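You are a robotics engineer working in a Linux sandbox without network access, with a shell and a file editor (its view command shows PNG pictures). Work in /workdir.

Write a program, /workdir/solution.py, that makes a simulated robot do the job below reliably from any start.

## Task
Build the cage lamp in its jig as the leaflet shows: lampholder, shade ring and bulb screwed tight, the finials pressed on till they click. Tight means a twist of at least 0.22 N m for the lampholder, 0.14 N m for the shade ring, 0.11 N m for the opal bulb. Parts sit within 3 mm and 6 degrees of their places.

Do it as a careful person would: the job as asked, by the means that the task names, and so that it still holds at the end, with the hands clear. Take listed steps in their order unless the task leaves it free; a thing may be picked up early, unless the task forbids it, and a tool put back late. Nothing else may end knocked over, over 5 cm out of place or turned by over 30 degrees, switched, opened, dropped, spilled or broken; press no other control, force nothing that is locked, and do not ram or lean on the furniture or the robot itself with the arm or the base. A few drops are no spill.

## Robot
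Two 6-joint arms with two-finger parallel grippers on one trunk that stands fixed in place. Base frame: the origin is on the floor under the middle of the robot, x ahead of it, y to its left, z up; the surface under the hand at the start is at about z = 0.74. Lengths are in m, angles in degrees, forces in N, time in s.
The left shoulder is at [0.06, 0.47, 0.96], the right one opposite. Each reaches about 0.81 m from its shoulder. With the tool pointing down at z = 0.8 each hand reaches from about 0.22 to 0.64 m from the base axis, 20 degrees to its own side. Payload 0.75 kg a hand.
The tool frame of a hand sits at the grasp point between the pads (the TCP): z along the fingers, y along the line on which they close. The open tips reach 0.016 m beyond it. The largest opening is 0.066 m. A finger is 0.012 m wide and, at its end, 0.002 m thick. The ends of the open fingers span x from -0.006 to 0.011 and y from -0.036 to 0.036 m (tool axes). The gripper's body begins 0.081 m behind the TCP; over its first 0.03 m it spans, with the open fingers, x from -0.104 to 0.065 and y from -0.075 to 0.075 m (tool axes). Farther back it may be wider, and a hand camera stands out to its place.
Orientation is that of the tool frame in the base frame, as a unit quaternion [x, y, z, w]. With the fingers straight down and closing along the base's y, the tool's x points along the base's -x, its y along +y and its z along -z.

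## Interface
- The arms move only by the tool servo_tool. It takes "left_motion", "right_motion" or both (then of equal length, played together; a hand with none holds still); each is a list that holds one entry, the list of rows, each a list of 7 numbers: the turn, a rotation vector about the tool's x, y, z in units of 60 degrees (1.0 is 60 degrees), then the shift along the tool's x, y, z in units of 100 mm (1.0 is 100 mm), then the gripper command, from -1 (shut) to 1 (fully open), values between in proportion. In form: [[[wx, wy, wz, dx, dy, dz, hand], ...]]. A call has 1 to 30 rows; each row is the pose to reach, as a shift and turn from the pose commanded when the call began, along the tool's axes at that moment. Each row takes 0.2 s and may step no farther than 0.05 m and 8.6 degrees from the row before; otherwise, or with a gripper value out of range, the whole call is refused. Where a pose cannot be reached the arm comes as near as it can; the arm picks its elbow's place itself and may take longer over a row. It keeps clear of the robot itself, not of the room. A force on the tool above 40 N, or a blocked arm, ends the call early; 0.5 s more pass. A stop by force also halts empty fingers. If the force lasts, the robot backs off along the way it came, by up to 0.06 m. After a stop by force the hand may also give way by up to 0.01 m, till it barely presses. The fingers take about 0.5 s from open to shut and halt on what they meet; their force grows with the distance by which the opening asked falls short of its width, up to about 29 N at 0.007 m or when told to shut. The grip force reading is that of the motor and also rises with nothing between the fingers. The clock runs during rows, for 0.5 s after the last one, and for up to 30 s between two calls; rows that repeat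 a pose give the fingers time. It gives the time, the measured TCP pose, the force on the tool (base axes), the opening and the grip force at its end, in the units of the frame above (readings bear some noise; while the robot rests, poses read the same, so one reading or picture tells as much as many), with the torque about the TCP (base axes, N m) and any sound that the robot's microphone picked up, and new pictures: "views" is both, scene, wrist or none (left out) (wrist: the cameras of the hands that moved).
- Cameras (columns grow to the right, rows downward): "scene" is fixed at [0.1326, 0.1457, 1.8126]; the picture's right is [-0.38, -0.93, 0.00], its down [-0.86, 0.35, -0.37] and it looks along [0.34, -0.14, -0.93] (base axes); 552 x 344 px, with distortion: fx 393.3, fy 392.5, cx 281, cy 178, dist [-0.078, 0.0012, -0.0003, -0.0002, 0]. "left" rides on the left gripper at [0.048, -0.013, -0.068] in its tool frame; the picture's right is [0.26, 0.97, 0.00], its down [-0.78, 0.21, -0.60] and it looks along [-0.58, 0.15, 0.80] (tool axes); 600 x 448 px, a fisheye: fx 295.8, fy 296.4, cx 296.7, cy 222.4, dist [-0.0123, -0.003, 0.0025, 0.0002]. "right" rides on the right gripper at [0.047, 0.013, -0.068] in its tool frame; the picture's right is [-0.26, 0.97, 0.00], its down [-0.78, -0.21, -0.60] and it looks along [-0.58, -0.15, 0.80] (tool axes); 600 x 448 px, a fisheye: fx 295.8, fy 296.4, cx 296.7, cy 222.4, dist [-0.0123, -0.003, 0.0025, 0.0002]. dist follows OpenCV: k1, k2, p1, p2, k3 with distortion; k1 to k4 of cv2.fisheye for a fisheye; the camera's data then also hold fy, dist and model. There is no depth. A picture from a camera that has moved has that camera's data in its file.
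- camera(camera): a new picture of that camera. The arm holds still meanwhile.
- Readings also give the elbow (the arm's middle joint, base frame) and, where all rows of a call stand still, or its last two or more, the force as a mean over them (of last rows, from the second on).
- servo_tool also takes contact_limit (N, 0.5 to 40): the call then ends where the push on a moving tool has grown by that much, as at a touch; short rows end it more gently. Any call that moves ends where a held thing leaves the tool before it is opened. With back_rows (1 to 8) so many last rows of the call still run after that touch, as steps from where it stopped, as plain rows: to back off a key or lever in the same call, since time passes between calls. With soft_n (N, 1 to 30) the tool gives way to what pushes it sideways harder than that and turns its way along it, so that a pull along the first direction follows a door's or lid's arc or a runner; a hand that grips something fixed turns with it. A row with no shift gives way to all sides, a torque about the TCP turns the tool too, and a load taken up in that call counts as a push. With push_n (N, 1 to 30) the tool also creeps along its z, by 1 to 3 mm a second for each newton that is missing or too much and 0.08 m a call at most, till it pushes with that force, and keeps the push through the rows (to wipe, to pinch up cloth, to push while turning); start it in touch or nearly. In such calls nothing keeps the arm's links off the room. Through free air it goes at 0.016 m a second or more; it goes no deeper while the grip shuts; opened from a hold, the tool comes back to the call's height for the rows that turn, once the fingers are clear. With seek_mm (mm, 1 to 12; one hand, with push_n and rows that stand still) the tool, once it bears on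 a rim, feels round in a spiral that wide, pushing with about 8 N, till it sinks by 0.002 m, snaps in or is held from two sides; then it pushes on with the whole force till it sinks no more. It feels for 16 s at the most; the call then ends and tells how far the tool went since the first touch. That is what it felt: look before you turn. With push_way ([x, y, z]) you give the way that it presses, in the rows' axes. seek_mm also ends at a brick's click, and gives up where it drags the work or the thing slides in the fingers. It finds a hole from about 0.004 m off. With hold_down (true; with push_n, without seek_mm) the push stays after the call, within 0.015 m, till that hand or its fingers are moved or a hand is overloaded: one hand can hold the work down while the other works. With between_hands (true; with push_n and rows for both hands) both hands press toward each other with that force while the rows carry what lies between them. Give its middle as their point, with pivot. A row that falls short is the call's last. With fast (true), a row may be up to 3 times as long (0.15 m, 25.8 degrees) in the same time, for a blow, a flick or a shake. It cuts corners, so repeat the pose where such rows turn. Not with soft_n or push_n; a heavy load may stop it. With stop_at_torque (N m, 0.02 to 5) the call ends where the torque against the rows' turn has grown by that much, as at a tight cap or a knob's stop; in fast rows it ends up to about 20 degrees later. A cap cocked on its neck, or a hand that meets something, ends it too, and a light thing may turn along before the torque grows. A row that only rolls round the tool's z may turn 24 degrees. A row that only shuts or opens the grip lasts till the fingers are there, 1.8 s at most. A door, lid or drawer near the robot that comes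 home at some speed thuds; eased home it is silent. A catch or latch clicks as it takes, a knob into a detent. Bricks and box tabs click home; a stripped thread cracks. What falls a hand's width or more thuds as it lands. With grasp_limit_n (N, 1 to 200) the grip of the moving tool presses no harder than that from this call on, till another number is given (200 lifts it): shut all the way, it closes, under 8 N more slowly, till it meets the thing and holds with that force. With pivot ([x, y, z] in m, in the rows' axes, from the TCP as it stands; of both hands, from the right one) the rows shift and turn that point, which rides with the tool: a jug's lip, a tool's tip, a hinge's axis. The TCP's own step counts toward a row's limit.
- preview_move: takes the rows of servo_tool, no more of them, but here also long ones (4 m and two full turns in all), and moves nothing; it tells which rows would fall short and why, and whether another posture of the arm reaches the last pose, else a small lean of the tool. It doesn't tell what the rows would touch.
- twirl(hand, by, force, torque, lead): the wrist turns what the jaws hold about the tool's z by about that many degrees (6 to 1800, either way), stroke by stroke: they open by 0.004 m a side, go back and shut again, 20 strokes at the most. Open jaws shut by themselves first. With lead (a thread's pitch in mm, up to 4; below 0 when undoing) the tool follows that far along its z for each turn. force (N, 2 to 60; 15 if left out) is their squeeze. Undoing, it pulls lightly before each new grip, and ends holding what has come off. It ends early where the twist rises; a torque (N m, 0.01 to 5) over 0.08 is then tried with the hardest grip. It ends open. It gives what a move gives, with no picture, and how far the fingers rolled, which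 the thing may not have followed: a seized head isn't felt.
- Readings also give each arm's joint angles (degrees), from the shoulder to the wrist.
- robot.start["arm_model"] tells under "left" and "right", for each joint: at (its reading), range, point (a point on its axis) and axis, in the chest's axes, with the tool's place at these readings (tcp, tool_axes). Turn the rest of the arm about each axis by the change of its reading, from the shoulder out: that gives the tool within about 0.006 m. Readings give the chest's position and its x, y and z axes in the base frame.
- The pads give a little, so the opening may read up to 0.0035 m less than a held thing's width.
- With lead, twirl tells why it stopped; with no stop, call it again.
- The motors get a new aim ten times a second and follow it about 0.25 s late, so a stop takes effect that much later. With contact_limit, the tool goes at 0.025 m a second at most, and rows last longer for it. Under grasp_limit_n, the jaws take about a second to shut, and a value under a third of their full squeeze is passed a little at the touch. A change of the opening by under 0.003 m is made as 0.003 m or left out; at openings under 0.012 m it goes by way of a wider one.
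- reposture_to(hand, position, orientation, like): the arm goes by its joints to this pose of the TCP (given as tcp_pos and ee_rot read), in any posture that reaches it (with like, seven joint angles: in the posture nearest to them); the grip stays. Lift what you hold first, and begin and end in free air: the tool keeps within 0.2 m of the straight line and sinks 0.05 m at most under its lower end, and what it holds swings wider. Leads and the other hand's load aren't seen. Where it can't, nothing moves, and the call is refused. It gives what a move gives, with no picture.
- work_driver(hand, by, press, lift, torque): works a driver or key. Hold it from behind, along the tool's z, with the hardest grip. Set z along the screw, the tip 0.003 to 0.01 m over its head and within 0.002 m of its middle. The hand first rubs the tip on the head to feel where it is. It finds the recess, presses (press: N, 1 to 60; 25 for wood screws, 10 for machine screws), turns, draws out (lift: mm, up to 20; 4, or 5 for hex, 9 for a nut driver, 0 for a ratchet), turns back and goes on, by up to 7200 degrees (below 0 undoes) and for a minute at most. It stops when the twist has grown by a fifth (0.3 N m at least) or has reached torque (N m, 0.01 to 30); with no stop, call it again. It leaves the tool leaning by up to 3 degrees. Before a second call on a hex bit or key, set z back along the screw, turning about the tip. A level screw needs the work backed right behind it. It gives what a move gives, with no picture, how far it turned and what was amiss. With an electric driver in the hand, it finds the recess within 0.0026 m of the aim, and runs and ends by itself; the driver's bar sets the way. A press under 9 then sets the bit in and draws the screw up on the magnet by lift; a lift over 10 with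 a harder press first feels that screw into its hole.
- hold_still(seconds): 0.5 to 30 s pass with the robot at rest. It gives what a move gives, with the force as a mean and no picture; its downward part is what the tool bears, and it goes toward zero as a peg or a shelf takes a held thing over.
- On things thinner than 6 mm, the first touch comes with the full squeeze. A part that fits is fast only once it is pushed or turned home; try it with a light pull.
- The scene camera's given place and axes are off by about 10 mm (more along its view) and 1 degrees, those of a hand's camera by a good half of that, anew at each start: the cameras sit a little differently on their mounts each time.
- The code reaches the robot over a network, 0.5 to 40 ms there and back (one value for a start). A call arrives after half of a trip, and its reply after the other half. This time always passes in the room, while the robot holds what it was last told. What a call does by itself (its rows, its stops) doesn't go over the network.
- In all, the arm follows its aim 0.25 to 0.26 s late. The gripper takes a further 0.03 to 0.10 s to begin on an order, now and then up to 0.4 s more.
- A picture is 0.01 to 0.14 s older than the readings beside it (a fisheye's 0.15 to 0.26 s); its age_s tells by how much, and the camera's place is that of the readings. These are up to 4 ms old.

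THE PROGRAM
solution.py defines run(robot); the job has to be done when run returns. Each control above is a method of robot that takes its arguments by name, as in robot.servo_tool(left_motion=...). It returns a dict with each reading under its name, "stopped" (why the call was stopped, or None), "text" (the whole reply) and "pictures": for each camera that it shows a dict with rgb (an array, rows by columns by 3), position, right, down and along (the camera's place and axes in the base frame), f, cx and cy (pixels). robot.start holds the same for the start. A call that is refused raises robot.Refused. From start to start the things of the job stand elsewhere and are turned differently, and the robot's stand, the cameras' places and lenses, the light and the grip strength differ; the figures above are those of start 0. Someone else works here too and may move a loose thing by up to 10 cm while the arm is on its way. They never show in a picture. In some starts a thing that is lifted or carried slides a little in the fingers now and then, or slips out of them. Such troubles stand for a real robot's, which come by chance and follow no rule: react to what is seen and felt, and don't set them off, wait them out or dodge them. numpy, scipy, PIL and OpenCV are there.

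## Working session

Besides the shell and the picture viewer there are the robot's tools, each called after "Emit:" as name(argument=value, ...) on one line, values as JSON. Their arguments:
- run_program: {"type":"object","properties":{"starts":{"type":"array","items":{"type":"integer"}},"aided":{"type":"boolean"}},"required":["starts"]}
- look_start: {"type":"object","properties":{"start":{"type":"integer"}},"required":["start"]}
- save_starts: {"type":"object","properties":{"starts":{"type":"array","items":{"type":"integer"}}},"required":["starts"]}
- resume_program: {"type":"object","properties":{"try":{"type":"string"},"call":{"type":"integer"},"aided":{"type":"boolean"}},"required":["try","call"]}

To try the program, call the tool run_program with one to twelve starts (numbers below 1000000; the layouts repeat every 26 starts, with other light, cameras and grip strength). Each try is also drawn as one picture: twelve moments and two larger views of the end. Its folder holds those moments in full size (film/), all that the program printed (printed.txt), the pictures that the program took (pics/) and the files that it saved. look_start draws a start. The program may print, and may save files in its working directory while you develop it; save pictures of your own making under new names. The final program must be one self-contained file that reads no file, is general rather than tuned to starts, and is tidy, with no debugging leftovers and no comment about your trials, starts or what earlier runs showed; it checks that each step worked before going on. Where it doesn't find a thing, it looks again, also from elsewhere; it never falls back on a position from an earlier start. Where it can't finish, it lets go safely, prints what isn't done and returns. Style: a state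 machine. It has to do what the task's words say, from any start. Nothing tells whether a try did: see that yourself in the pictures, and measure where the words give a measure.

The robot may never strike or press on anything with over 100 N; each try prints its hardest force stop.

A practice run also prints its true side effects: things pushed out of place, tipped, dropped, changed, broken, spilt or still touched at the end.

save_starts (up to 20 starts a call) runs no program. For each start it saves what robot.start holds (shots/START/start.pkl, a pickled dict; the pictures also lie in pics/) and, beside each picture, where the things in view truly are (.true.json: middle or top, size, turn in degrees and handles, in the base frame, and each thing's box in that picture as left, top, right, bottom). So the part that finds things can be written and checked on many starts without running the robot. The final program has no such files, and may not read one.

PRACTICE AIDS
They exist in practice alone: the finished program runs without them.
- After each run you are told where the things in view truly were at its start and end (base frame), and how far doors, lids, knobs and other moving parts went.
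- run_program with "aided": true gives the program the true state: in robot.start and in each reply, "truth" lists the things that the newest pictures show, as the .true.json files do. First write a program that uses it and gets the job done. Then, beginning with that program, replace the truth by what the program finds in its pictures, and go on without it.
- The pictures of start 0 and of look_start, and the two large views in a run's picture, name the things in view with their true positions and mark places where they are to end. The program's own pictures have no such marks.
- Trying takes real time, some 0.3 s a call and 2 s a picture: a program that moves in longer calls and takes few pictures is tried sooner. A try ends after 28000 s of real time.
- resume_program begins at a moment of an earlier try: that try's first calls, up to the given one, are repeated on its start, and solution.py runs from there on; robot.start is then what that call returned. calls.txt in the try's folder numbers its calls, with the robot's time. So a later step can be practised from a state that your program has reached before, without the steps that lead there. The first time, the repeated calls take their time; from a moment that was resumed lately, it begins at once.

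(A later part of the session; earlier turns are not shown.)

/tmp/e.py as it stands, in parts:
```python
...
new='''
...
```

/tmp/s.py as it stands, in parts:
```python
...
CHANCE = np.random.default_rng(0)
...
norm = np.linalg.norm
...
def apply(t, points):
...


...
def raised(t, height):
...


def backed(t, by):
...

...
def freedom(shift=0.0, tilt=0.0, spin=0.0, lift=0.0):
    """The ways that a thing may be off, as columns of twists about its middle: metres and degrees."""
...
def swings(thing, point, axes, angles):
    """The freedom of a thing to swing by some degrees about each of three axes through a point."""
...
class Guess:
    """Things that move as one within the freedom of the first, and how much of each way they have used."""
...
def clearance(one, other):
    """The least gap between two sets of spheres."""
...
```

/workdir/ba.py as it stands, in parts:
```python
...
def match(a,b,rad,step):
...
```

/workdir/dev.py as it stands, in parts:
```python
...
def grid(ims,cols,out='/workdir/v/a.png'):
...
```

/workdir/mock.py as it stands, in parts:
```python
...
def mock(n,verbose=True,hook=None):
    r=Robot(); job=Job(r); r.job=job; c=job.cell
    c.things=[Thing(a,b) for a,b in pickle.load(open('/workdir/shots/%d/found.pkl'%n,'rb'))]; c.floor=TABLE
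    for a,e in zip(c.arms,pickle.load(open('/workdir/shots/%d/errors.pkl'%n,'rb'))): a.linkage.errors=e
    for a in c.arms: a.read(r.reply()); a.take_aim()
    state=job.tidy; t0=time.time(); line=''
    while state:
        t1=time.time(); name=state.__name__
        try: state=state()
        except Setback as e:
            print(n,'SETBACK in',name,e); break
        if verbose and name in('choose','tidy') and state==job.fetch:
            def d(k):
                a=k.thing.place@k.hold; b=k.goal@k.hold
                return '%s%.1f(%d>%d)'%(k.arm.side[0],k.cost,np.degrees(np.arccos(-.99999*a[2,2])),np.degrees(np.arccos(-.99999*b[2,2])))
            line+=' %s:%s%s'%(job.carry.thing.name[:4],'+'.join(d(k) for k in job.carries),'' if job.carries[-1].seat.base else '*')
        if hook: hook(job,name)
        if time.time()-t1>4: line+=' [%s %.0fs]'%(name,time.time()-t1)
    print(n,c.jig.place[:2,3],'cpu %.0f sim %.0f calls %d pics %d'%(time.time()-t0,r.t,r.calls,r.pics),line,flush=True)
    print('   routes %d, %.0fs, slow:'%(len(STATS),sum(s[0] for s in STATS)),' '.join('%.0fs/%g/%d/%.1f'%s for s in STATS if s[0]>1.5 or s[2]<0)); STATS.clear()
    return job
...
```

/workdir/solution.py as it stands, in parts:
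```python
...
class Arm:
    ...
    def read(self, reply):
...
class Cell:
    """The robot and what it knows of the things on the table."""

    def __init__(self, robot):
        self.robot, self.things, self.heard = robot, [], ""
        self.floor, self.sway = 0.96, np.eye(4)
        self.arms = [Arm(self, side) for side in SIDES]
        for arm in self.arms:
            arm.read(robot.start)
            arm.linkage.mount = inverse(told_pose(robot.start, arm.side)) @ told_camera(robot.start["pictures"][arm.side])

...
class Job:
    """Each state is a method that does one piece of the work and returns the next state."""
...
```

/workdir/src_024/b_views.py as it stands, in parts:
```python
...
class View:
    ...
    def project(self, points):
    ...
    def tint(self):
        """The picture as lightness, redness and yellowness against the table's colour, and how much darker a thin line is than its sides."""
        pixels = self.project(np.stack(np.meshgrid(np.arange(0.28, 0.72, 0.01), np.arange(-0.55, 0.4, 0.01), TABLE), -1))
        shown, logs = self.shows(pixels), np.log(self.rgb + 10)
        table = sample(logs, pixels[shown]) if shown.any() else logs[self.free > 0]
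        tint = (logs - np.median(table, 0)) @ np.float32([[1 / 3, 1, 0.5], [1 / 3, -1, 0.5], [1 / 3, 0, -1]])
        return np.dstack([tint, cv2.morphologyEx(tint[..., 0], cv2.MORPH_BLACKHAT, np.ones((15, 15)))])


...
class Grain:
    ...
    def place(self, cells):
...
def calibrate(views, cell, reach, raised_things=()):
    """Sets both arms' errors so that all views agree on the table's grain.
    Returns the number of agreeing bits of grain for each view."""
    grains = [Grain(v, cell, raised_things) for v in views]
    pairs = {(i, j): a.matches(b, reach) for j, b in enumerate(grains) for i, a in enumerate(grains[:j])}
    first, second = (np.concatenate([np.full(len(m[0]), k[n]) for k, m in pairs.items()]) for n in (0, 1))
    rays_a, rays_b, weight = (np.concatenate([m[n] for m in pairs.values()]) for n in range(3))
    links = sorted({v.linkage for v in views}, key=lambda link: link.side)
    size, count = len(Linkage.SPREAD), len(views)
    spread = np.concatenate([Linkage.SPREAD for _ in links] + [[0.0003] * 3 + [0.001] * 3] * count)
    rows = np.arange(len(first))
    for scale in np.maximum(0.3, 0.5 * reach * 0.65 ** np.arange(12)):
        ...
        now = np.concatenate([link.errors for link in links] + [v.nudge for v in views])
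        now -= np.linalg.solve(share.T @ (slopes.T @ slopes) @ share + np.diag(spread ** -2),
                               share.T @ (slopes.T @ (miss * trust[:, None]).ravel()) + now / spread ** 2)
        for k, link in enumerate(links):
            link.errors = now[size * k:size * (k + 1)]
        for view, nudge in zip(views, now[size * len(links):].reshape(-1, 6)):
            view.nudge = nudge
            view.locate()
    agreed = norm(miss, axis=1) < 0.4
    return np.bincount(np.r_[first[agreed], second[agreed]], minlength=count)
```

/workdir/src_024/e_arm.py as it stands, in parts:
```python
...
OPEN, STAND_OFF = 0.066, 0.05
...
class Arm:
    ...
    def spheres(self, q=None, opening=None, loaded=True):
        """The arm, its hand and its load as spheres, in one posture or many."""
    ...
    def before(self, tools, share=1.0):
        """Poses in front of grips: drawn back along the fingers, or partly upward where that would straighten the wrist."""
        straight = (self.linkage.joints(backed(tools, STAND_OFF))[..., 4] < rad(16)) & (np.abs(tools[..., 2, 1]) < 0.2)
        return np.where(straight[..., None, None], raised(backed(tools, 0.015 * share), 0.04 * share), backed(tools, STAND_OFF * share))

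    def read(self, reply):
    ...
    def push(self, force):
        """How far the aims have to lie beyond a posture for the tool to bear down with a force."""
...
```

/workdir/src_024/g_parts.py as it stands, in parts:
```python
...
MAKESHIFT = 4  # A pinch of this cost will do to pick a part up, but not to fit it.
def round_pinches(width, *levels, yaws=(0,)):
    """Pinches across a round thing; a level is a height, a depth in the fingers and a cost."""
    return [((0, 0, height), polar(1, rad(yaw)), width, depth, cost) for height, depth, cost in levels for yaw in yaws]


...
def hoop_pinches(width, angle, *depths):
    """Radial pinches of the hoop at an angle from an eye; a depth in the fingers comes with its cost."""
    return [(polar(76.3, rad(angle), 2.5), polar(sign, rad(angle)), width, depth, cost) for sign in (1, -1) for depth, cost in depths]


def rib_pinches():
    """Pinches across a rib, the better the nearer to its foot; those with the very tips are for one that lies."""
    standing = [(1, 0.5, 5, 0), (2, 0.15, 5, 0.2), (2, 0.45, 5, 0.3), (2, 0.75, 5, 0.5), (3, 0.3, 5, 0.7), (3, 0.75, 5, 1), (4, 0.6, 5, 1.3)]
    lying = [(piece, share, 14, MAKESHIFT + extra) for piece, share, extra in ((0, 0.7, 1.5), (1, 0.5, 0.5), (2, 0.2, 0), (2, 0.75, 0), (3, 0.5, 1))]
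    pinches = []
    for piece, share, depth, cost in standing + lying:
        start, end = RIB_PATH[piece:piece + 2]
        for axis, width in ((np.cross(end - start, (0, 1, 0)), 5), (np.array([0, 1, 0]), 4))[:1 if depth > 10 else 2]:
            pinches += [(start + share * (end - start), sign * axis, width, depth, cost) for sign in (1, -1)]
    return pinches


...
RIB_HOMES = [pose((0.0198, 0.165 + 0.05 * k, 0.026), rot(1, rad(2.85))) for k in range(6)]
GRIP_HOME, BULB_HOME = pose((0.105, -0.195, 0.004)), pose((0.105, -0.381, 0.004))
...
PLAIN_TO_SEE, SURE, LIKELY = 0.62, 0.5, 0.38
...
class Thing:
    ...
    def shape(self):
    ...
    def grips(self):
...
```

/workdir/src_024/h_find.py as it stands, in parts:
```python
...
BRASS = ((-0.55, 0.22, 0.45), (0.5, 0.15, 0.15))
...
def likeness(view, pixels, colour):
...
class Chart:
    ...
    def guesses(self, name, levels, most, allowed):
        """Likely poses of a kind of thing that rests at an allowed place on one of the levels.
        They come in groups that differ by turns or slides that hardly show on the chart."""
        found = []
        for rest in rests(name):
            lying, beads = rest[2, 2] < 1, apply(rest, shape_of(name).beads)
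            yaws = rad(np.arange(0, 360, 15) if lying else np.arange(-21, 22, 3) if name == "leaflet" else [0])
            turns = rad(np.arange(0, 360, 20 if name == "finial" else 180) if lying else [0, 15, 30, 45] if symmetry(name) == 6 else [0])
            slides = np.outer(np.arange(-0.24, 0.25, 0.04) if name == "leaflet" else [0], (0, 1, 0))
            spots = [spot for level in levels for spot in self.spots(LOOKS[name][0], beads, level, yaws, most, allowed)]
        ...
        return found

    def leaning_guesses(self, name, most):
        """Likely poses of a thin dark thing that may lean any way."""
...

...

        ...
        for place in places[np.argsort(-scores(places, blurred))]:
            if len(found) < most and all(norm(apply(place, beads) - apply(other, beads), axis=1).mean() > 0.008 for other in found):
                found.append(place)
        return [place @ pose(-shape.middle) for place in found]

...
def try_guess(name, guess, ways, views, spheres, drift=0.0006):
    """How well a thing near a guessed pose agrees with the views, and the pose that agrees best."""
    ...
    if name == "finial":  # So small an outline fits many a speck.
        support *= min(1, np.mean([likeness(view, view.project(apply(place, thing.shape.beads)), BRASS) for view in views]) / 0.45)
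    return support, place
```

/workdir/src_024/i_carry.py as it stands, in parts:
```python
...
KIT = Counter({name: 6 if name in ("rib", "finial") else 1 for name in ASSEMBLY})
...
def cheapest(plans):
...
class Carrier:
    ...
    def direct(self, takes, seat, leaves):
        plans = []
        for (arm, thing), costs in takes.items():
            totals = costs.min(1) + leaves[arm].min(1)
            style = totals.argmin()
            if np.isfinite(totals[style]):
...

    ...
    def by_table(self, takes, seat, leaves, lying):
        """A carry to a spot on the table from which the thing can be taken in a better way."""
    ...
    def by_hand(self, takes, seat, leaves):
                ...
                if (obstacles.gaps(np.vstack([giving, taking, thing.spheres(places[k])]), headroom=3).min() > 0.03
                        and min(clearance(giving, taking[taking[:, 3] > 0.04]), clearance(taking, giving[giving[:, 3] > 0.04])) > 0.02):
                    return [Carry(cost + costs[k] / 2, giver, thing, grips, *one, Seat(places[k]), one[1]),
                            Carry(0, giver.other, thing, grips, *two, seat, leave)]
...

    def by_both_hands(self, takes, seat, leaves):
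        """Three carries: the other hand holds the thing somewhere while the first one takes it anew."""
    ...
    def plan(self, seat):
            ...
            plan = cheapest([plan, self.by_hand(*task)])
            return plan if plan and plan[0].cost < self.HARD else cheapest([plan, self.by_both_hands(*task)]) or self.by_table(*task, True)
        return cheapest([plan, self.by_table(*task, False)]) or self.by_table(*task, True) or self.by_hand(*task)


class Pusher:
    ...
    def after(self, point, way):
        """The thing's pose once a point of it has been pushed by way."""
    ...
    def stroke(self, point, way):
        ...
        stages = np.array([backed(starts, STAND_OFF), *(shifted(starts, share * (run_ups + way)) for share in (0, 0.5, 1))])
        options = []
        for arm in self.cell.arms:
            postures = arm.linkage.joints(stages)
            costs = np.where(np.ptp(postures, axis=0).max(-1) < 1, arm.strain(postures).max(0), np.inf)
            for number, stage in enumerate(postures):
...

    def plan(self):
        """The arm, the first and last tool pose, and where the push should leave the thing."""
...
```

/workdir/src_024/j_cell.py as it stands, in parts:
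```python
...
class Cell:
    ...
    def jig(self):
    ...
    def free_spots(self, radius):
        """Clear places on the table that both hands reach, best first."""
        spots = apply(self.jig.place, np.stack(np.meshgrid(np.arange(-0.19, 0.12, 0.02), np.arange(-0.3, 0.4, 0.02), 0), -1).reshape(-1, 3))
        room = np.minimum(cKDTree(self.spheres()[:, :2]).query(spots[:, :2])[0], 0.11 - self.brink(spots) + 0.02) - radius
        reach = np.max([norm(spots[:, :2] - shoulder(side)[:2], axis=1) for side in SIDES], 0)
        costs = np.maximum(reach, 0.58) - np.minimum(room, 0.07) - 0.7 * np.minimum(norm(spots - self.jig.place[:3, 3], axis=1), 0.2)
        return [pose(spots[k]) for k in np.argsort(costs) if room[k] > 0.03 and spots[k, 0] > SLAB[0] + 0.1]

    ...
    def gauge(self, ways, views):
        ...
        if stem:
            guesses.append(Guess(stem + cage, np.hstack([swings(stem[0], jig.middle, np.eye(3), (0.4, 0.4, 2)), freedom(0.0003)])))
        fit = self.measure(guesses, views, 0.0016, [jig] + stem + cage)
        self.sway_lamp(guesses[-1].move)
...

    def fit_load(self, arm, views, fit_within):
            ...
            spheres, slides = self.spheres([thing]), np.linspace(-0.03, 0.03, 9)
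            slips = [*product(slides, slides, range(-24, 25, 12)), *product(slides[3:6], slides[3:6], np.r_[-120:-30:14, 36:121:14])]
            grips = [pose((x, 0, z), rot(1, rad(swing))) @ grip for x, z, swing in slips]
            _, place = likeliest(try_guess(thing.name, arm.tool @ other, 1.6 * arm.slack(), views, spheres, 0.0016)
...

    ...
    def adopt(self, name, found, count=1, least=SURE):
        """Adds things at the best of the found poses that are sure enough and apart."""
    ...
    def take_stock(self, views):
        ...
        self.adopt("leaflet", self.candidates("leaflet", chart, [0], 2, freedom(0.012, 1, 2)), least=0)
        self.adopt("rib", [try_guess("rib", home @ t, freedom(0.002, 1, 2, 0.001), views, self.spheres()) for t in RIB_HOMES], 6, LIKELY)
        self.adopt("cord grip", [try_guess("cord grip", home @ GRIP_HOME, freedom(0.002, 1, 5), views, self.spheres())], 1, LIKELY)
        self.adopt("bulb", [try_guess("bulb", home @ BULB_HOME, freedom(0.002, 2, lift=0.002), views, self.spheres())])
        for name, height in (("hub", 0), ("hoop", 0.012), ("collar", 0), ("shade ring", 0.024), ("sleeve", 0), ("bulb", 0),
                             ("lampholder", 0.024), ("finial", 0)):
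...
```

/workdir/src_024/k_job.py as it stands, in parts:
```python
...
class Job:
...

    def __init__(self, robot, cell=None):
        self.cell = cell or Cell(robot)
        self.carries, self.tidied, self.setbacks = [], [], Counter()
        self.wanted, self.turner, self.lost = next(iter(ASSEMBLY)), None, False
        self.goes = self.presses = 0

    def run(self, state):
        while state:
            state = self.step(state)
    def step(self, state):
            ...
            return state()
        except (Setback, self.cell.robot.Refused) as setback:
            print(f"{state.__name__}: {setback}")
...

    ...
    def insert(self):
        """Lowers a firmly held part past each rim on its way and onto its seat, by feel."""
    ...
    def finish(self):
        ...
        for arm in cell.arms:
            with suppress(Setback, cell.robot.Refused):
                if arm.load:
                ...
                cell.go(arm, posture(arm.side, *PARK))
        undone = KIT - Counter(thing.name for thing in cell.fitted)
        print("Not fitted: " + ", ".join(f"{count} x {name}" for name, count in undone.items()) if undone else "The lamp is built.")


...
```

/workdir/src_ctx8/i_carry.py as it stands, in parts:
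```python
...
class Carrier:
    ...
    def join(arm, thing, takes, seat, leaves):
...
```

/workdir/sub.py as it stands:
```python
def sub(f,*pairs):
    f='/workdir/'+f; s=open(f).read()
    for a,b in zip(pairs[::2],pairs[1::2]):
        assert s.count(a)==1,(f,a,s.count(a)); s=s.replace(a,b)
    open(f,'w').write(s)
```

```bash
cd /workdir; export OMP_NUM_THREADS=1; cat > /tmp/ed.py <<'E'
import sys; sys.path.insert(0,'/workdir')
from sub import sub
sub('src/b_views.py',
'''        """The picture as lightness, redness and yellowness against the table's colour, and how much darker a thin line is than its sides."""
''','''        """The picture as lightness, redness and yellowness against the table's colour, and how much darker
        a thin line is than its sides."""
''',
'''grain.
    Returns the number of agreeing bits of grain for each view."""''','''grain."""''',
'''    agreed = norm(miss, axis=1) < 0.4
    return np.bincount(np.r_[first[agreed], second[agreed]], minlength=count)
''','')
sub('src/e_arm.py',
'''        return np.where(straight[..., None, None], raised(backed(tools, 0.015 * share), 0.04 * share), backed(tools, STAND_OFF * share))
''','''        upward = raised(backed(tools, 0.015 * share), 0.04 * share)
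        return np.where(straight[..., None, None], upward, backed(tools, STAND_OFF * share))
''')
sub('src/g_parts.py',
'''width, depth, cost) for sign in (1, -1) for depth, cost in depths]''','''width, depth, cost)
            for sign in (1, -1) for depth, cost in depths]''',
'''(2, 0.75, 5, 0.5), (3, 0.3, 5, 0.7)''','''(2, 0.75, 5, 0.5),
                (3, 0.3, 5, 0.7)''',
'''MAKESHIFT + extra) for piece, share''','''MAKESHIFT + extra)
             for piece, share''')
sub('src/h_find.py',
'''if name == "finial" else 180) if lying else [0, 15, 30, 45]''','''if name == "finial" else 180) if lying
                        else [0, 15, 30, 45]''',
'''            if len(found) < most and all(norm(apply(place, beads) - apply(other, beads), axis=1).mean() > 0.008 for other in found):
''','''            distances = (norm(apply(place, beads) - apply(other, beads), axis=1).mean() for other in found)
            if len(found) < most and all(distance > 0.008 for distance in distances):
''',
'''        support *= min(1, np.mean([likeness(view, view.project(apply(place, thing.shape.beads)), BRASS) for view in views]) / 0.45)
''','''        brassiness = np.mean([likeness(view, view.project(apply(place, thing.shape.beads)), BRASS) for view in views])
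        support *= min(1, brassiness / 0.45)
''')
sub('src/i_carry.py',
'''                        and min(clearance(giving, taking[taking[:, 3] > 0.04]), clearance(taking, giving[giving[:, 3] > 0.04])) > 0.02):
''','''                        and clearance(giving, taking[taking[:, 3] > 0.04]) > 0.02
                        and clearance(taking, giving[giving[:, 3] > 0.04]) > 0.02):
''',
'''        plans = []
        for _ in range(5):
            costs = (CHANCE.uniform(0, 0.1, len(self.grips.costs)) + (self.grips.costs >= MAKESHIFT))[:, None] + np.zeros(len(self.grips.turns))
''','''        plans, makeshift = [], self.grips.costs >= MAKESHIFT
        for _ in range(5):
            costs = (CHANCE.uniform(0, 0.1, len(makeshift)) + makeshift)[:, None] + np.zeros(len(self.grips.turns))
''',
'''            return plan if plan and plan[0].cost < self.HARD else cheapest([plan, self.by_both_hands(*task)]) or self.by_table(*task, True)
''','''            if plan and plan[0].cost < self.HARD:
                return plan
            return cheapest([plan, self.by_both_hands(*task)]) or self.by_table(*task, True)
''',
'''        options = []
        for distance, point, way in sorted(((norm(apply(self.after(*push), thing.shape.middle) - spot), *push) for push in pushes),
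                                           key=lambda push: push[0]):
''','''        ranked, options = [(norm(apply(self.after(*push), thing.shape.middle) - spot), *push) for push in pushes], []
        for distance, point, way in sorted(ranked, key=lambda push: push[0]):
''')
sub('src/j_cell.py',
'''        spots = apply(self.jig.place, np.stack(np.meshgrid(np.arange(-0.19, 0.12, 0.02), np.arange(-0.3, 0.4, 0.02), 0), -1).reshape(-1, 3))
''','''        grid = np.stack(np.meshgrid(np.arange(-0.19, 0.12, 0.02), np.arange(-0.3, 0.4, 0.02), 0), -1)
        spots = apply(self.jig.place, grid.reshape(-1, 3))
''',
'''        costs = np.maximum(reach, 0.58) - np.minimum(room, 0.07) - 0.7 * np.minimum(norm(spots - self.jig.place[:3, 3], axis=1), 0.2)
''','''        from_jig = norm(spots - self.jig.place[:3, 3], axis=1)
        costs = np.maximum(reach, 0.58) - np.minimum(room, 0.07) - 0.7 * np.minimum(from_jig, 0.2)
''',
'''            guesses.append(Guess(stem + cage, np.hstack([swings(stem[0], jig.middle, np.eye(3), (0.4, 0.4, 2)), freedom(0.0003)])))
''','''            play = np.hstack([swings(stem[0], jig.middle, np.eye(3), (0.4, 0.4, 2)), freedom(0.0003)])
            guesses.append(Guess(stem + cage, play))
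''',
'''range(-24, 25, 12)), *product(''','''range(-24, 25, 12)),
                     *product(''',
'''        self.adopt("rib", [try_guess("rib", home @ t, freedom(0.002, 1, 2, 0.001), views, self.spheres()) for t in RIB_HOMES], 6, LIKELY)
        self.adopt("cord grip", [try_guess("cord grip", home @ GRIP_HOME, freedom(0.002, 1, 5), views, self.spheres())], 1, LIKELY)
        self.adopt("bulb", [try_guess("bulb", home @ BULB_HOME, freedom(0.002, 2, lift=0.002), views, self.spheres())])
''','''        for name, slots, ways, least in (("rib", RIB_HOMES, freedom(0.002, 1, 2, 0.001), LIKELY),
                                         ("cord grip", [GRIP_HOME], freedom(0.002, 1, 5), LIKELY),
                                         ("bulb", [BULB_HOME], freedom(0.002, 2, lift=0.002), SURE)):
            self.adopt(name, [try_guess(name, home @ slot, ways, views, self.spheres()) for slot in slots], KIT[name], least)
''')
sub('src/k_job.py',
'''        undone = KIT - Counter(thing.name for thing in cell.fitted)
        print("Not fitted: " + ", ".join(f"{count} x {name}" for name, count in undone.items()) if undone else "The lamp is built.")
''','''        undone = [f"{count} x {name}" for name, count in (KIT - Counter(thing.name for thing in cell.fitted)).items()]
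        print("Not fitted: " + ", ".join(undone) if undone else "The lamp is built.")
''',
'''        self.goes = self.presses = 0

    def run(''','''        self.goes = self.presses = 0
        self.mishaps = (Setback, robot.Refused, ValueError, IndexError)  # The last two where views show too little for a fit.

    def run(''',
'except (Setback, self.cell.robot.Refused) as setback:','except self.mishaps as setback:',
'with suppress(Setback, cell.robot.Refused):','with suppress(*self.mishaps):')
E
python /tmp/ed.py; awk 'length>130 {print FILENAME": "FNR": "length}' src/[a-y]_*.py; grep -n "Job(" -r exp/*.py mock.py dev.py mkdev.sh src/*.py | head; cat exp/pm.sh; cat mkdev.sh
```

```text
exp/cover.py:3:r=Robot(); job=Job(r); r.job=job; c=job.cell
exp/cover2.py:3:r=Robot(); job=Job(r); r.job=job; c=job.cell
exp/df.py:5:    r=Robot(); job=Job(r); r.job=job; c=job.cell; c.floor=TABLE
exp/fuzz.py:31:r=Robot(); job=Job(r); r.job=job; c=job.cell
exp/rec.py:134:            for k, v in Job(None, job.cell).__dict__.items(): job.__dict__.setdefault(k, v)
exp/rec.py:137:            job = _R['job'] = Job(r); job.run(job.survey)
exp/t_dbg.py:4:    r=Robot(); job=Job(r); r.job=job; c=job.cell
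exp/t_far.py:3:r=Robot(); job=Job(r); r.job=job; c=job.cell; L,R=c.arms
exp/t_rib.py:16:    r=Robot(); job=Job(r); r.job=job; c=job.cell
exp/t_take.py:4:    r=Robot(); job=Job(r); r.job=job; c=job.cell
#!/bin/bash
# mock on many layouts, two at a time
cd /workdir; export OMP_NUM_THREADS=1; mkdir -p v/mock; for n in "$@"; do echo $n; done | xargs -P 2 -I{} sh -c 'timeout 900 python mock.py {} > v/mock/{}.txt 2>&1'; for n in "$@"; do cat v/mock/$n.txt; done
#!/bin/bash
# mkdev.sh 'cfg json' [extra files] -> solution.py with the recorder
cd /workdir; echo "_CFG = '''${1:-{\}}'''" > exp/cfg.py; shift; ./mk.sh src/[a-y]_*.py "$@" exp/cfg.py exp/rec.py; python -m py_compile solution.py
```

```bash
cd /workdir; export OMP_NUM_THREADS=1; python - <<'E'
from sub import sub
sub('src/k_job.py','''    def __init__(self, robot, cell=None):
        self.cell = cell or Cell(robot)
''','''    def __init__(self, robot):
        self.cell = Cell(robot)
''')
E
sed -n 120,145p exp/rec.py; grep -n -B3 -A1 "^class \|^def " src/[a-y]_*.py | grep -c . ; ./mk.sh src/[a-y]_*.py; python -m py_compile solution.py; python - <<'E'
import re
L=open('/workdir/solution.py').read().split('\n')
for i,l in enumerate(L):
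    if re.match(r'(class |def |@)',l) and not L[i-1].startswith('@') and not (L[i-1]=='' and L[i-2]=='' ): print(i+1,l[:60],'|',L[i-2][:40],'|',L[i-1][:40])
    if l.rstrip()!=l: print('trail',i+1)
E
python -m pyflakes solution.py 2>&1 | head; time exp/pm.sh 0 7 | cut -c1-200 | tail -20
```

```text
def run(robot):
    for d in ('ck', 'fit'): _os.makedirs(d, exist_ok=True)
    r = _R['robot'] = _Robot(robot); _R['log'] = open('log.txt', 'w'); _R['reply'] = st = robot.start
    _R['cfg'] = cfg = _js.loads(_CFG)
    if isinstance(cfg.get('skip'), list): cfg['skip'] = _START in cfg['skip']
    if cfg.get('skip'): globals()['STEM'] = ('cord grip', 'hub')
    try:
        if st['time_s'] > 0.5:
            now = np.r_[st['left_tcp_pos'], st['right_tcp_pos'], st['left_width'], st['right_width']]
            rows = [row for f in sorted(_gl.glob('/workdir/runs/*/ck/index.pkl')) if cfg.get('try', '') in f for row in _pk.load(open(f, 'rb')) if row[1] in cfg.get('state', row[1])]
            row = min(rows, key=lambda row: round(norm(row[4] - now) * 1e3 + abs(row[3] - st['time_s']) * 0.1, 2))
            print('resume', row[0], row[3], st['time_s'], norm(row[4] - now)); _R.update(n=row[2], last=row[2], t=st['time_s'])
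            job, state = _load(row[0]); _R['job'] = job
            for a in job.cell.arms: a.read(st)
            for k, v in Job(None, job.cell).__dict__.items(): job.__dict__.setdefault(k, v)
            job.run(getattr(job, cfg.get('enter', state)))
        else:
            job = _R['job'] = Job(r); job.run(job.survey)
    except Exception:
        _log(_tb.format_exc()); print(_tb.format_exc()[-700:])
    print('ended at call', _R['n'], 'time %.0f' % _R['t'], 'fitted', sum(t.seat is not None for t in _R['job'].cell.things))
492
37 def unit(v): | # -------------------------------------- | 
167 class Linkage: | # -------------------------------------- | 
574 def hidden(eye, points, spheres, depth): | # -------------------------------------- | 
990 class Obstacles: | # -------------------------------------- | 
2182 class Job: | # -------------------------------------- | 
python3.13: No module named pyflakes
The lamp is built.
0 [ 0.47 -0.04] cpu 65 sim 849 calls 309 pics 118  fini:l0.6(12>12)* cord:r0.4(11>12) coll:r0.4(12>12) hub:r2.1(44>44) lamp:r0.2(24>24) slee:r0.7(24>24) shad:r0.4(24>24) bulb:r1.6(34>48) rib:l3.1(51>5
   routes 85, 18s, slow: 2s/0.022/2/1.3 4s/0.022/3/1.3 2s/0.022/-1/0.0
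The lamp is built.
7 [ 0.52 -0.15] cpu 59 sim 808 calls 304 pics 119  fini:r1.1(24>24)* cord:r0.5(29>30) coll:r0.4(12>12) hub:r1.3(40>40) lamp:r0.0(12>12) slee:r0.8(12>12) shad:r0.2(12>12) bulb:r2.8(7>84) rib:l3.6(73>39
   routes 82, 21s, slow: 2s/0.022/3/1.4 2s/0.022/-1/0.0 2s/0.022/-1/0.0 2s/0.022/3/2.0 3s/0.022/-1/0.0 2s/0.022/3/1.4
real	1m4.971s
user	2m2.899s
sys	0m0.450s
```

```bash
cd /workdir; python - <<'E'
from sub import sub
sub('exp/rec.py',"            for k, v in Job(None, job.cell).__dict__.items(): job.__dict__.setdefault(k, v)\n","            job.mishaps = (Setback, r.Refused, ValueError, IndexError)\n")
E
cp -r src src_025; cp solution.py solution_025.py; grep -n "open(\|pickle\|/workdir\|truth" solution.py | head; wc -l solution.py
```

```text
2510 solution.py
```

Emit:
run_program(starts=[133,139,145,150])

```text
start 133: the program ran to its end; ended at 1740 s after 789 calls; force stops 0; side effects: none; picture: runs/025_start133/film.png
truly, at the start (base frame, m): cord grip middle [0.525, -0.295, 0.793], turned -90.0 degrees; lamp collar middle [0.538, -0.074, 0.748], turned -124.0 degrees; slotted hub middle [0.422, -0.216, 0.76], turned -67.0 degrees; brass sleeve middle [0.283, -0.076, 0.765], turned -14.0 degrees; cage rib middle [0.473, 0.315, 0.847], turned 0.0 degrees; cage rib middle [0.473, 0.265, 0.847], turned 0.0 degrees; cage rib middle [0.473, 0.215, 0.847], turned 0.0 degrees; cage rib middle [0.473, 0.165, 0.847], turned 0.0 degrees; cage rib middle [0.473, 0.115, 0.847], turned 0.0 degrees; cage rib middle [0.473, 0.065, 0.847], turned 0.0 degrees; cage hoop middle [0.337, -0.451, 0.754], turned -90.0 degrees; lampholder middle [0.525, -0.344, 0.792], turned -95.0 degrees; shade ring middle [0.525, -0.425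, 0.77], turned -90.0 degrees; opal bulb middle [0.607, -0.411, 0.762], turned 86.0 degrees; brass finial middle [0.268, 0.095, 0.748], turned -22.0 degrees; brass finial middle [0.234, 0.182, 0.748], turned -97.0 degrees
truly, at the end (base frame, m): slotted hub middle [0.42, -0.1, 0.818], turned -30.0 degrees; brass sleeve middle [0.42, -0.1, 0.849], turned -15.0 degrees; cage rib middle [0.481, -0.065, 0.905], turned 30.0 degrees; cage rib middle [0.42, -0.03, 0.905], turned 90.0 degrees; cage rib middle [0.359, -0.135, 0.905], turned -150.0 degrees; cage rib middle [0.36, -0.066, 0.905], turned 150.0 degrees; cage rib middle [0.42, -0.17, 0.905], turned -90.0 degrees; cage rib middle [0.481, -0.135, 0.905], turned -30.0 degrees; cage hoop middle [0.419, -0.1, 0.996], turned 30.0 degrees; lampholder middle [0.42, -0.1, 0.866], turned -134.0 degrees; shade ring middle [0.42, -0.1, 0.88], turned 96.0 degrees; opal bulb middle [0.42, -0.101, 0.92], turned -105.0 degrees; brass finial middle [0.489, -0.14, 1.007], turned -83.0 degrees; brass finial middle [0.352, -0.061, 1.007], turned 114.0 degrees; brass finial middle [0.351, -0.14, 1.007], turned 160.0 degrees; brass finial middle [0.42, -0.18, 1.007], turned 147.0 degrees
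fetch: the finial is not where it was
The lamp is built.

start 139: the program ran to its end; ended at 1908 s after 819 calls; force stops 0; side effects: none; picture: runs/025_start139/film.png
truly, at the start (base frame, m): cord grip middle [0.625, -0.345, 0.793], turned -90.0 degrees; lamp collar middle [0.63, -0.052, 0.748], turned -101.0 degrees; slotted hub middle [0.513, -0.263, 0.76], turned -101.0 degrees; brass sleeve middle [0.339, -0.335, 0.765], turned 107.0 degrees; cage rib middle [0.573, 0.265, 0.847], turned 0.0 degrees; cage rib middle [0.573, 0.215, 0.847], turned 0.0 degrees; cage rib middle [0.573, 0.165, 0.847], turned 0.0 degrees; cage rib middle [0.573, 0.115, 0.847], turned 0.0 degrees; cage rib middle [0.573, 0.065, 0.847], turned 0.0 degrees; cage rib middle [0.573, 0.015, 0.847], turned 0.0 degrees; cage hoop middle [0.465, -0.495, 0.754], turned -87.0 degrees; lampholder middle [0.614, -0.392, 0.783], turned -129.0 degrees; shade ring middle [0.625, -0.475, 0.77], turned -90.0 degrees; opal bulb middle [0.642, -0.592, 0.762], turned -176.0 degrees; brass finial middle [0.449, 0.209, 0.748], turned 152.0 degrees; brass finial middle [0.443, -0.014, 0.748], turned 129.0 degrees
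truly, at the end (base frame, m): slotted hub middle [0.52, -0.15, 0.818], turned -91.0 degrees; brass sleeve middle [0.52, -0.15, 0.849], turned -121.0 degrees; cage rib middle [0.521, -0.08, 0.905], turned 89.0 degrees; cage rib middle [0.459, -0.183, 0.906], turned -151.0 degrees; cage rib middle [0.46, -0.113, 0.905], turned 149.0 degrees; cage rib middle [0.518, -0.22, 0.905], turned -91.0 degrees; cage rib middle [0.582, -0.116, 0.905], turned 29.0 degrees; cage rib middle [0.58, -0.186, 0.905], turned -31.0 degrees; cage hoop middle [0.52, -0.149, 0.996], turned 29.0 degrees; lampholder middle [0.52, -0.15, 0.866], turned -128.0 degrees; shade ring middle [0.52, -0.15, 0.88], turned -148.0 degrees; opal bulb middle [0.52, -0.151, 0.92], turned -91.0 degrees; brass finial middle [0.452, -0.108, 1.007], turned 138.0 degrees; brass finial middle [0.452, -0.187, 1.007], turned 112.0 degrees; brass finial middle [0.518, -0.229, 1.007], turned 18.0 degrees; brass finial middle [0.588, -0.191, 1.007], turned -124.0 degrees
fetch: the left arm did not get to its goal
back_off: the rib did not go in
align: the finial has slid in the fingers
The lamp is built.

start 145: the program ran to its end; ended at 1892 s after 842 calls; force stops 0; side effects: none; picture: runs/025_start145/film.png
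truly, at the start (base frame, m): cord grip middle [0.625, -0.345, 0.793], turned -90.0 degrees; lamp collar middle [0.345, 0.032, 0.748], turned -175.0 degrees; slotted hub middle [0.492, -0.312, 0.76], turned 93.0 degrees; brass sleeve middle [0.434, -0.145, 0.765], turned -27.0 degrees; cage rib middle [0.573, 0.265, 0.847], turned 0.0 degrees; cage rib middle [0.573, 0.215, 0.847], turned 0.0 degrees; cage rib middle [0.573, 0.165, 0.847], turned 0.0 degrees; cage rib middle [0.573, 0.115, 0.847], turned 0.0 degrees; cage rib middle [0.573, 0.065, 0.847], turned 0.0 degrees; cage rib middle [0.573, 0.015, 0.847], turned 0.0 degrees; cage hoop middle [0.455, -0.5, 0.754], turned -90.0 degrees; lampholder middle [0.624, -0.399, 0.792], turned -88.0 degrees; shade ring middle [0.627, -0.482, 0.77], turned -88.0 degrees; opal bulb middle [0.516, -0.663, 0.762], turned -2.0 degrees; brass finial middle [0.474, 0.04, 0.748], turned 10.0 degrees; brass finial middle [0.373, 0.218, 0.748], turned -68.0 degrees
truly, at the end (base frame, m): slotted hub middle [0.52, -0.15, 0.818], turned 28.0 degrees; brass sleeve middle [0.521, -0.15, 0.849], turned -30.0 degrees; cage rib middle [0.582, -0.117, 0.905], turned 28.0 degrees; cage rib middle [0.522, -0.08, 0.905], turned 88.0 degrees; cage rib middle [0.459, -0.183, 0.905], turned -152.0 degrees; cage rib middle [0.46, -0.113, 0.905], turned 148.0 degrees; cage rib middle [0.517, -0.22, 0.905], turned -92.0 degrees; cage rib middle [0.58, -0.187, 0.905], turned -32.0 degrees; cage hoop middle [0.52, -0.15, 0.996], turned 28.0 degrees; lampholder middle [0.52, -0.15, 0.866], turned -66.0 degrees; shade ring middle [0.52, -0.15, 0.88], turned -148.0 degrees; opal bulb middle [0.52, -0.151, 0.92], turned -110.0 degrees; brass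 finial middle [0.522, -0.071, 1.007], turned 25.0 degrees; brass finial middle [0.452, -0.187, 1.007], turned -55.0 degrees; brass finial middle [0.517, -0.229, 1.007], turned -86.0 degrees; brass finial middle [0.589, -0.113, 1.007], turned 89.0 degrees
bring: the right arm lost the hub
back_off: the rib did not go in
grasp: the left arm did not get to its goal
The lamp is built.

start 150: the program ran to its end; ended at 1842 s after 824 calls; force stops 0; side effects: none; picture: runs/025_start150/film.png
truly, at the start (base frame, m): cord grip middle [0.525, -0.245, 0.793], turned -90.0 degrees; lamp collar middle [0.526, -0.029, 0.748], turned 88.0 degrees; slotted hub middle [0.288, 0.023, 0.76], turned 173.0 degrees; brass sleeve middle [0.219, -0.198, 0.765], turned 9.0 degrees; cage rib middle [0.473, 0.365, 0.847], turned 0.0 degrees; cage rib middle [0.473, 0.315, 0.847], turned 0.0 degrees; cage rib middle [0.473, 0.265, 0.847], turned 0.0 degrees; cage rib middle [0.473, 0.215, 0.847], turned 0.0 degrees; cage rib middle [0.473, 0.165, 0.847], turned 0.0 degrees; cage rib middle [0.473, 0.115, 0.847], turned 0.0 degrees; cage hoop middle [0.316, -0.367, 0.751], turned -90.0 degrees; lampholder middle [0.525, -0.31, 0.792], turned -90.0 degrees; shade ring middle [0.525, -0.375, 0.77], turned -90.0 degrees; opal bulb middle [0.488, -0.507, 0.762], turned 117.0 degrees; brass finial middle [0.313, 0.126, 0.748], turned 137.0 degrees; brass finial middle [0.414, 0.019, 0.748], turned -59.0 degrees
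truly, at the end (base frame, m): slotted hub middle [0.42, -0.05, 0.818], turned 148.0 degrees; brass sleeve middle [0.42, -0.05, 0.849], turned 153.0 degrees; cage rib middle [0.482, -0.016, 0.905], turned 28.0 degrees; cage rib middle [0.422, 0.02, 0.905], turned 88.0 degrees; cage rib middle [0.36, -0.014, 0.905], turned 149.0 degrees; cage rib middle [0.359, -0.083, 0.905], turned -152.0 degrees; cage rib middle [0.418, -0.12, 0.905], turned -92.0 degrees; cage rib middle [0.48, -0.086, 0.905], turned -32.0 degrees; cage hoop middle [0.42, -0.05, 0.996], turned 148.0 degrees; lampholder middle [0.42, -0.05, 0.866], turned -70.0 degrees; shade ring middle [0.42, -0.05, 0.88], turned -150.0 degrees; opal bulb middle [0.42, -0.051, 0.92], turned -108.0 degrees; brass finial middle [0.49, -0.012, 1.007], turned 119.0 degrees; brass finial middle [0.418, -0.129, 1.007], turned -150.0 degrees; brass finial middle [0.351, -0.087, 1.007], turned 108.0 degrees; brass finial middle [0.488, -0.091, 1.007], turned -143.0 degrees
The lamp is built.
```

```bash
cd /workdir; cmp solution.py solution_025.py && echo same; ls runs | tail -8; ls runs/025_start145; for s in 133 139 145 150; do echo $s; cat runs/025_start$s/printed.txt; tail -2 runs/025_start$s/calls.txt | cut -c1-200; done
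```

```text
same
024_start109
024_start116
024_start120
024_start125
025_start133
025_start139
025_start145
025_start150
calls.txt
film
film.png
pics
printed.txt
solution.py
133
fetch: the finial is not where it was
The lamp is built.
788 1733.2 s servo_tool
789 1739.8 s servo_tool
139
fetch: the left arm did not get to its goal
back_off: the rib did not go in
align: the finial has slid in the fingers
The lamp is built.
818 1904.3 s servo_tool
819 1908.5 s servo_tool
145
bring: the right arm lost the hub
back_off: the rib did not go in
grasp: the left arm did not get to its goal
The lamp is built.
841 1888.0 s servo_tool
842 1892.2 s servo_tool
150
The lamp is built.
823 1837.5 s servo_tool
824 1842.5 s servo_tool
```

View /workdir/runs/025_start145/film.png

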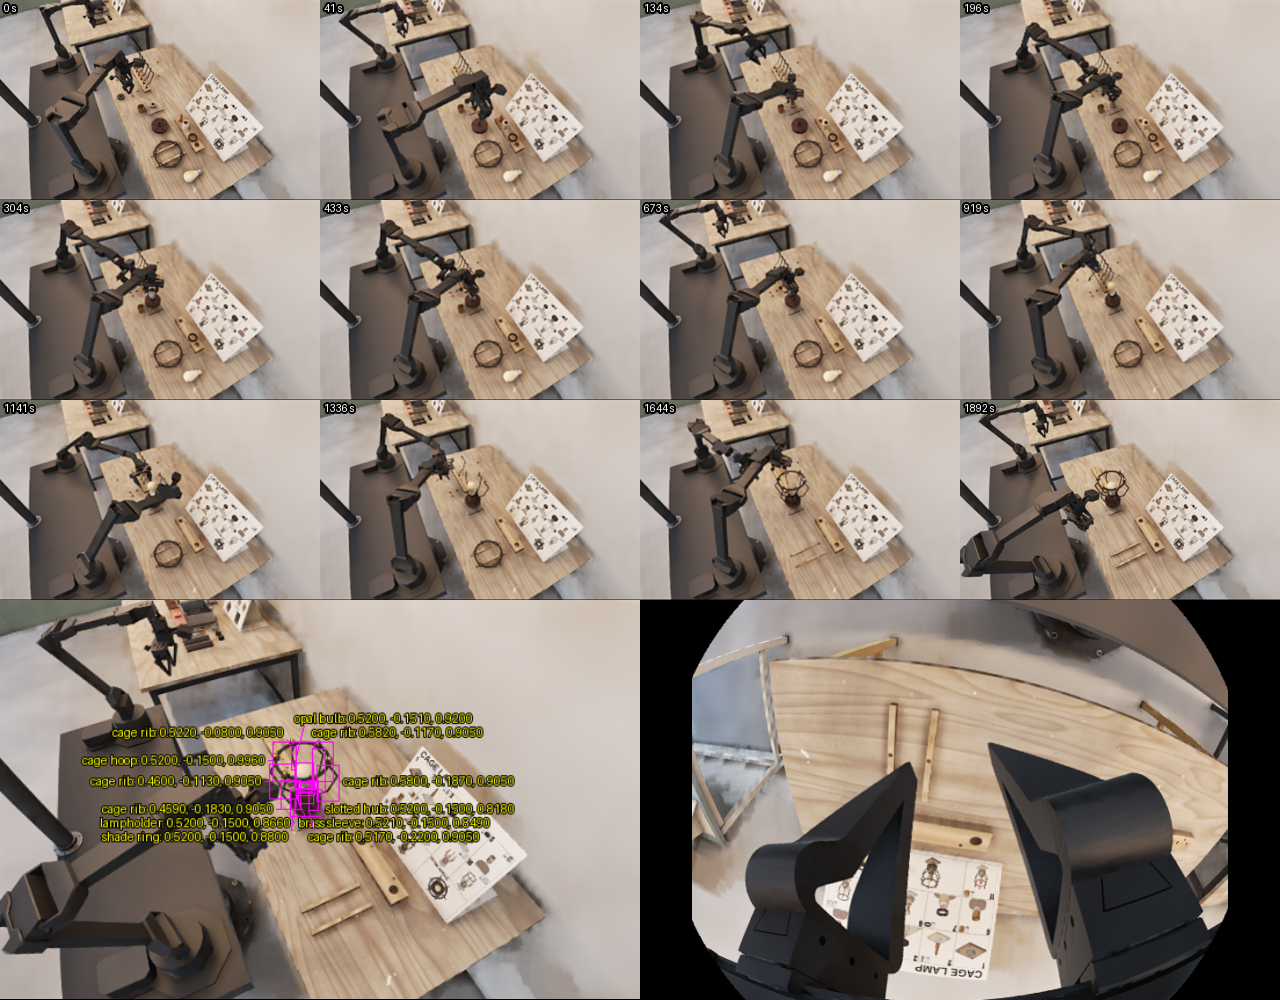

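```bash
cd /workdir; ls runs/025_start145/film | tail -5; for s in 133 139 145 150; do ls runs/025_start$s/pics | grep png | tail -4 | tr '\n' ' '; echo; done; python - <<'E'
from PIL import Image
import glob
W=Image.new('RGB',(1600,1200))
for k,s in enumerate((133,139,145,150)):
    f=sorted(glob.glob(f'runs/025_start{s}/film/*'))
    print(s,[ (x.split('/')[-1],Image.open(x).size) for x in f[-3:]])
    p=sorted(glob.glob(f'runs/025_start{s}/pics/*.png'),key=lambda x:int(x.split('/')[-1].split('_')[0]))
    for j,x in enumerate(p[-2:]):
        W.paste(Image.open(x).resize((400,300)),(400*k,300*j))
W.save('v/end025.png')
E
```

```text
07_919s.png
08_1141s.png
09_1336s.png
10_1644s.png
11_1892s.png
835_right.png 838_right.png 842_left.png 843_right.png 
867_left.png 869_left.png 872_left.png 873_right.png 
893_left.png 895_left.png 897_left.png 898_right.png 
869_right.png 871_right.png 877_left.png 878_right.png 
133 [('09_1235s.png', (640, 400)), ('10_1531s.png', (640, 400)), ('11_1740s.png', (640, 400))]
139 [('09_1379s.png', (640, 400)), ('10_1706s.png', (640, 400)), ('11_1908s.png', (640, 400))]
145 [('09_1336s.png', (640, 400)), ('10_1644s.png', (640, 400)), ('11_1892s.png', (640, 400))]
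150 [('09_1285s.png', (640, 400)), ('10_1586s.png', (640, 400)), ('11_1842s.png', (640, 400))]
```

```bash
cd /workdir; python - <<'E'
from PIL import Image
import glob
W=Image.new('RGB',(1600,1000))
for k,s in enumerate((133,139,145,150)):
    f=sorted(glob.glob(f'runs/025_start{s}/film/*'))
    W.paste(Image.open(f[-1]).crop((200,60,420,280)).resize((400,400),Image.LANCZOS),(400*k,600))
    p=sorted(glob.glob(f'runs/025_start{s}/pics/*.png'),key=lambda x:int(x.split('/')[-1].split('_')[0]))
    for j,x in enumerate(p[-2:]):
        W.paste(Image.open(x).resize((400,300)),(400*k,300*j))
W.save('v/end025.png')
E
```

```text
(no output)
```

View /workdir/v/end025.png

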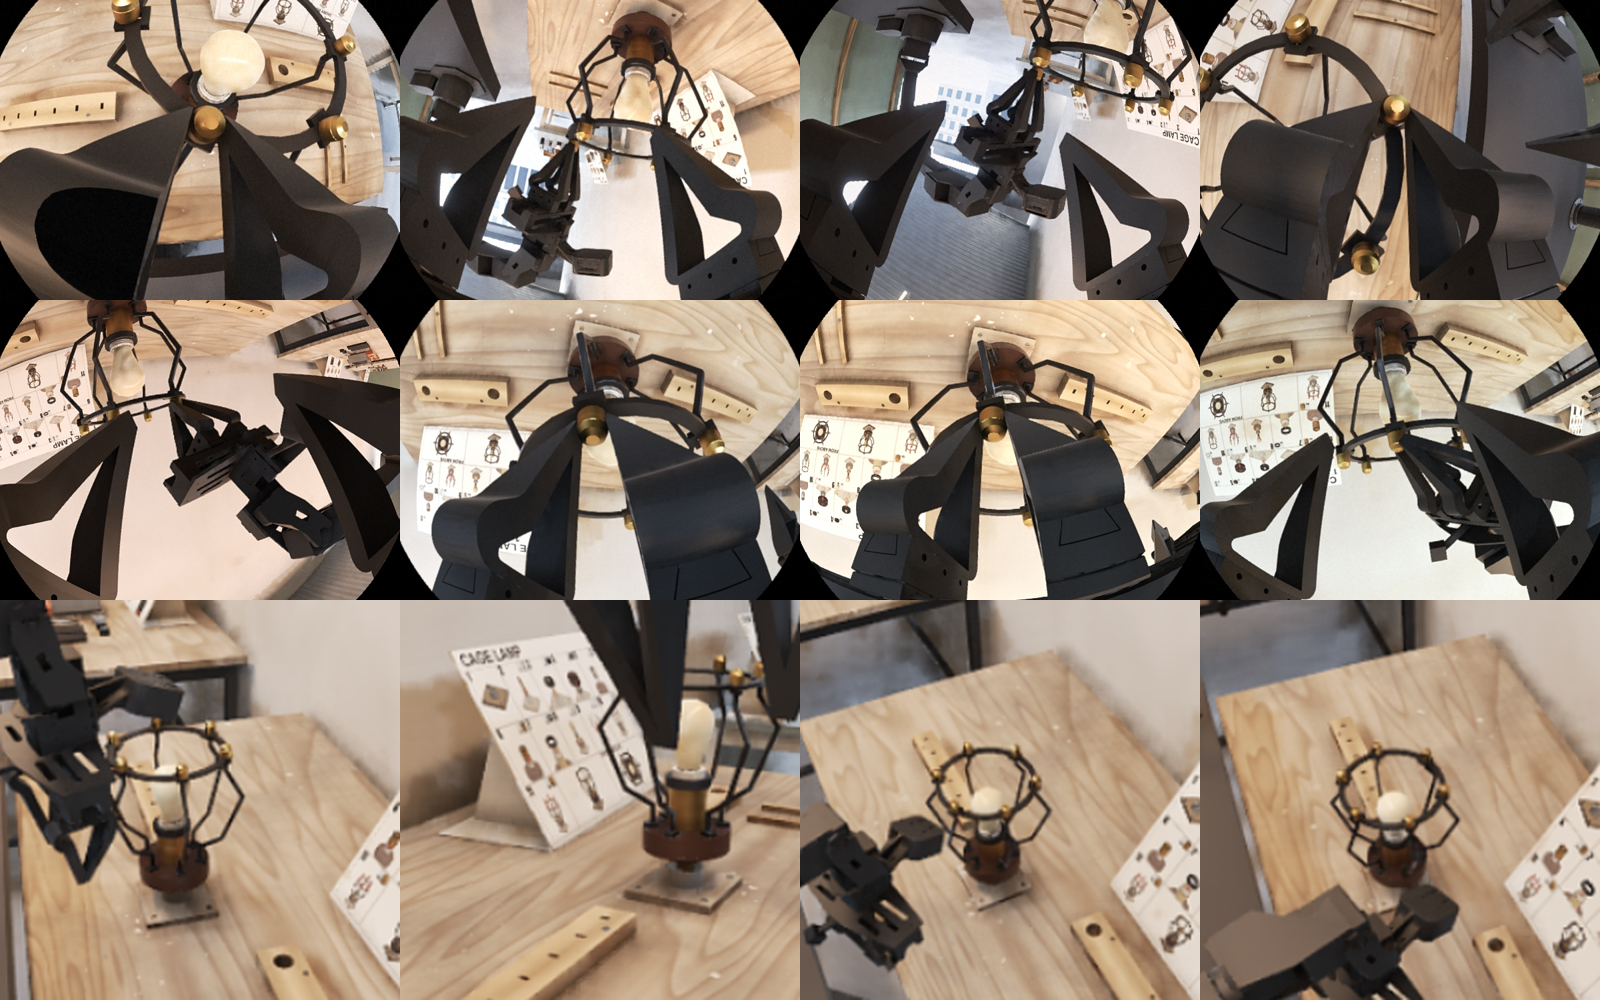

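```bash
cd /workdir; python - <<'E'
from PIL import Image, ImageDraw
import glob
p=sorted(glob.glob('runs/025_start145/pics/*.png'),key=lambda x:int(x.split('/')[-1].split('_')[0]))
print([x.split('/')[-1][:-4] for x in p[19:50]])
W=Image.new('RGB',(1600,1200))
for k,x in enumerate(p[26:42]):
    im=Image.open(x).resize((400,300)); ImageDraw.Draw(im).text((5,5),x.split('/')[-1],fill='yellow')
    W.paste(im,(400*(k%4),300*(k//4)))
W.save('v/hub145.png')
E
```

```text
['050_right', '060_right', '062_left', '076_left', '077_right', '081_right', '088_right', '090_left', '098_left', '099_right', '102_right', '112_right', '114_right', '117_right', '119_right', '125_right', '127_left', '129_left', '133_left', '142_left', '143_right', '145_right', '154_right', '156_left', '234_right', '239_right', '242_left', '244_left', '256_left', '257_right', '260_right']
```

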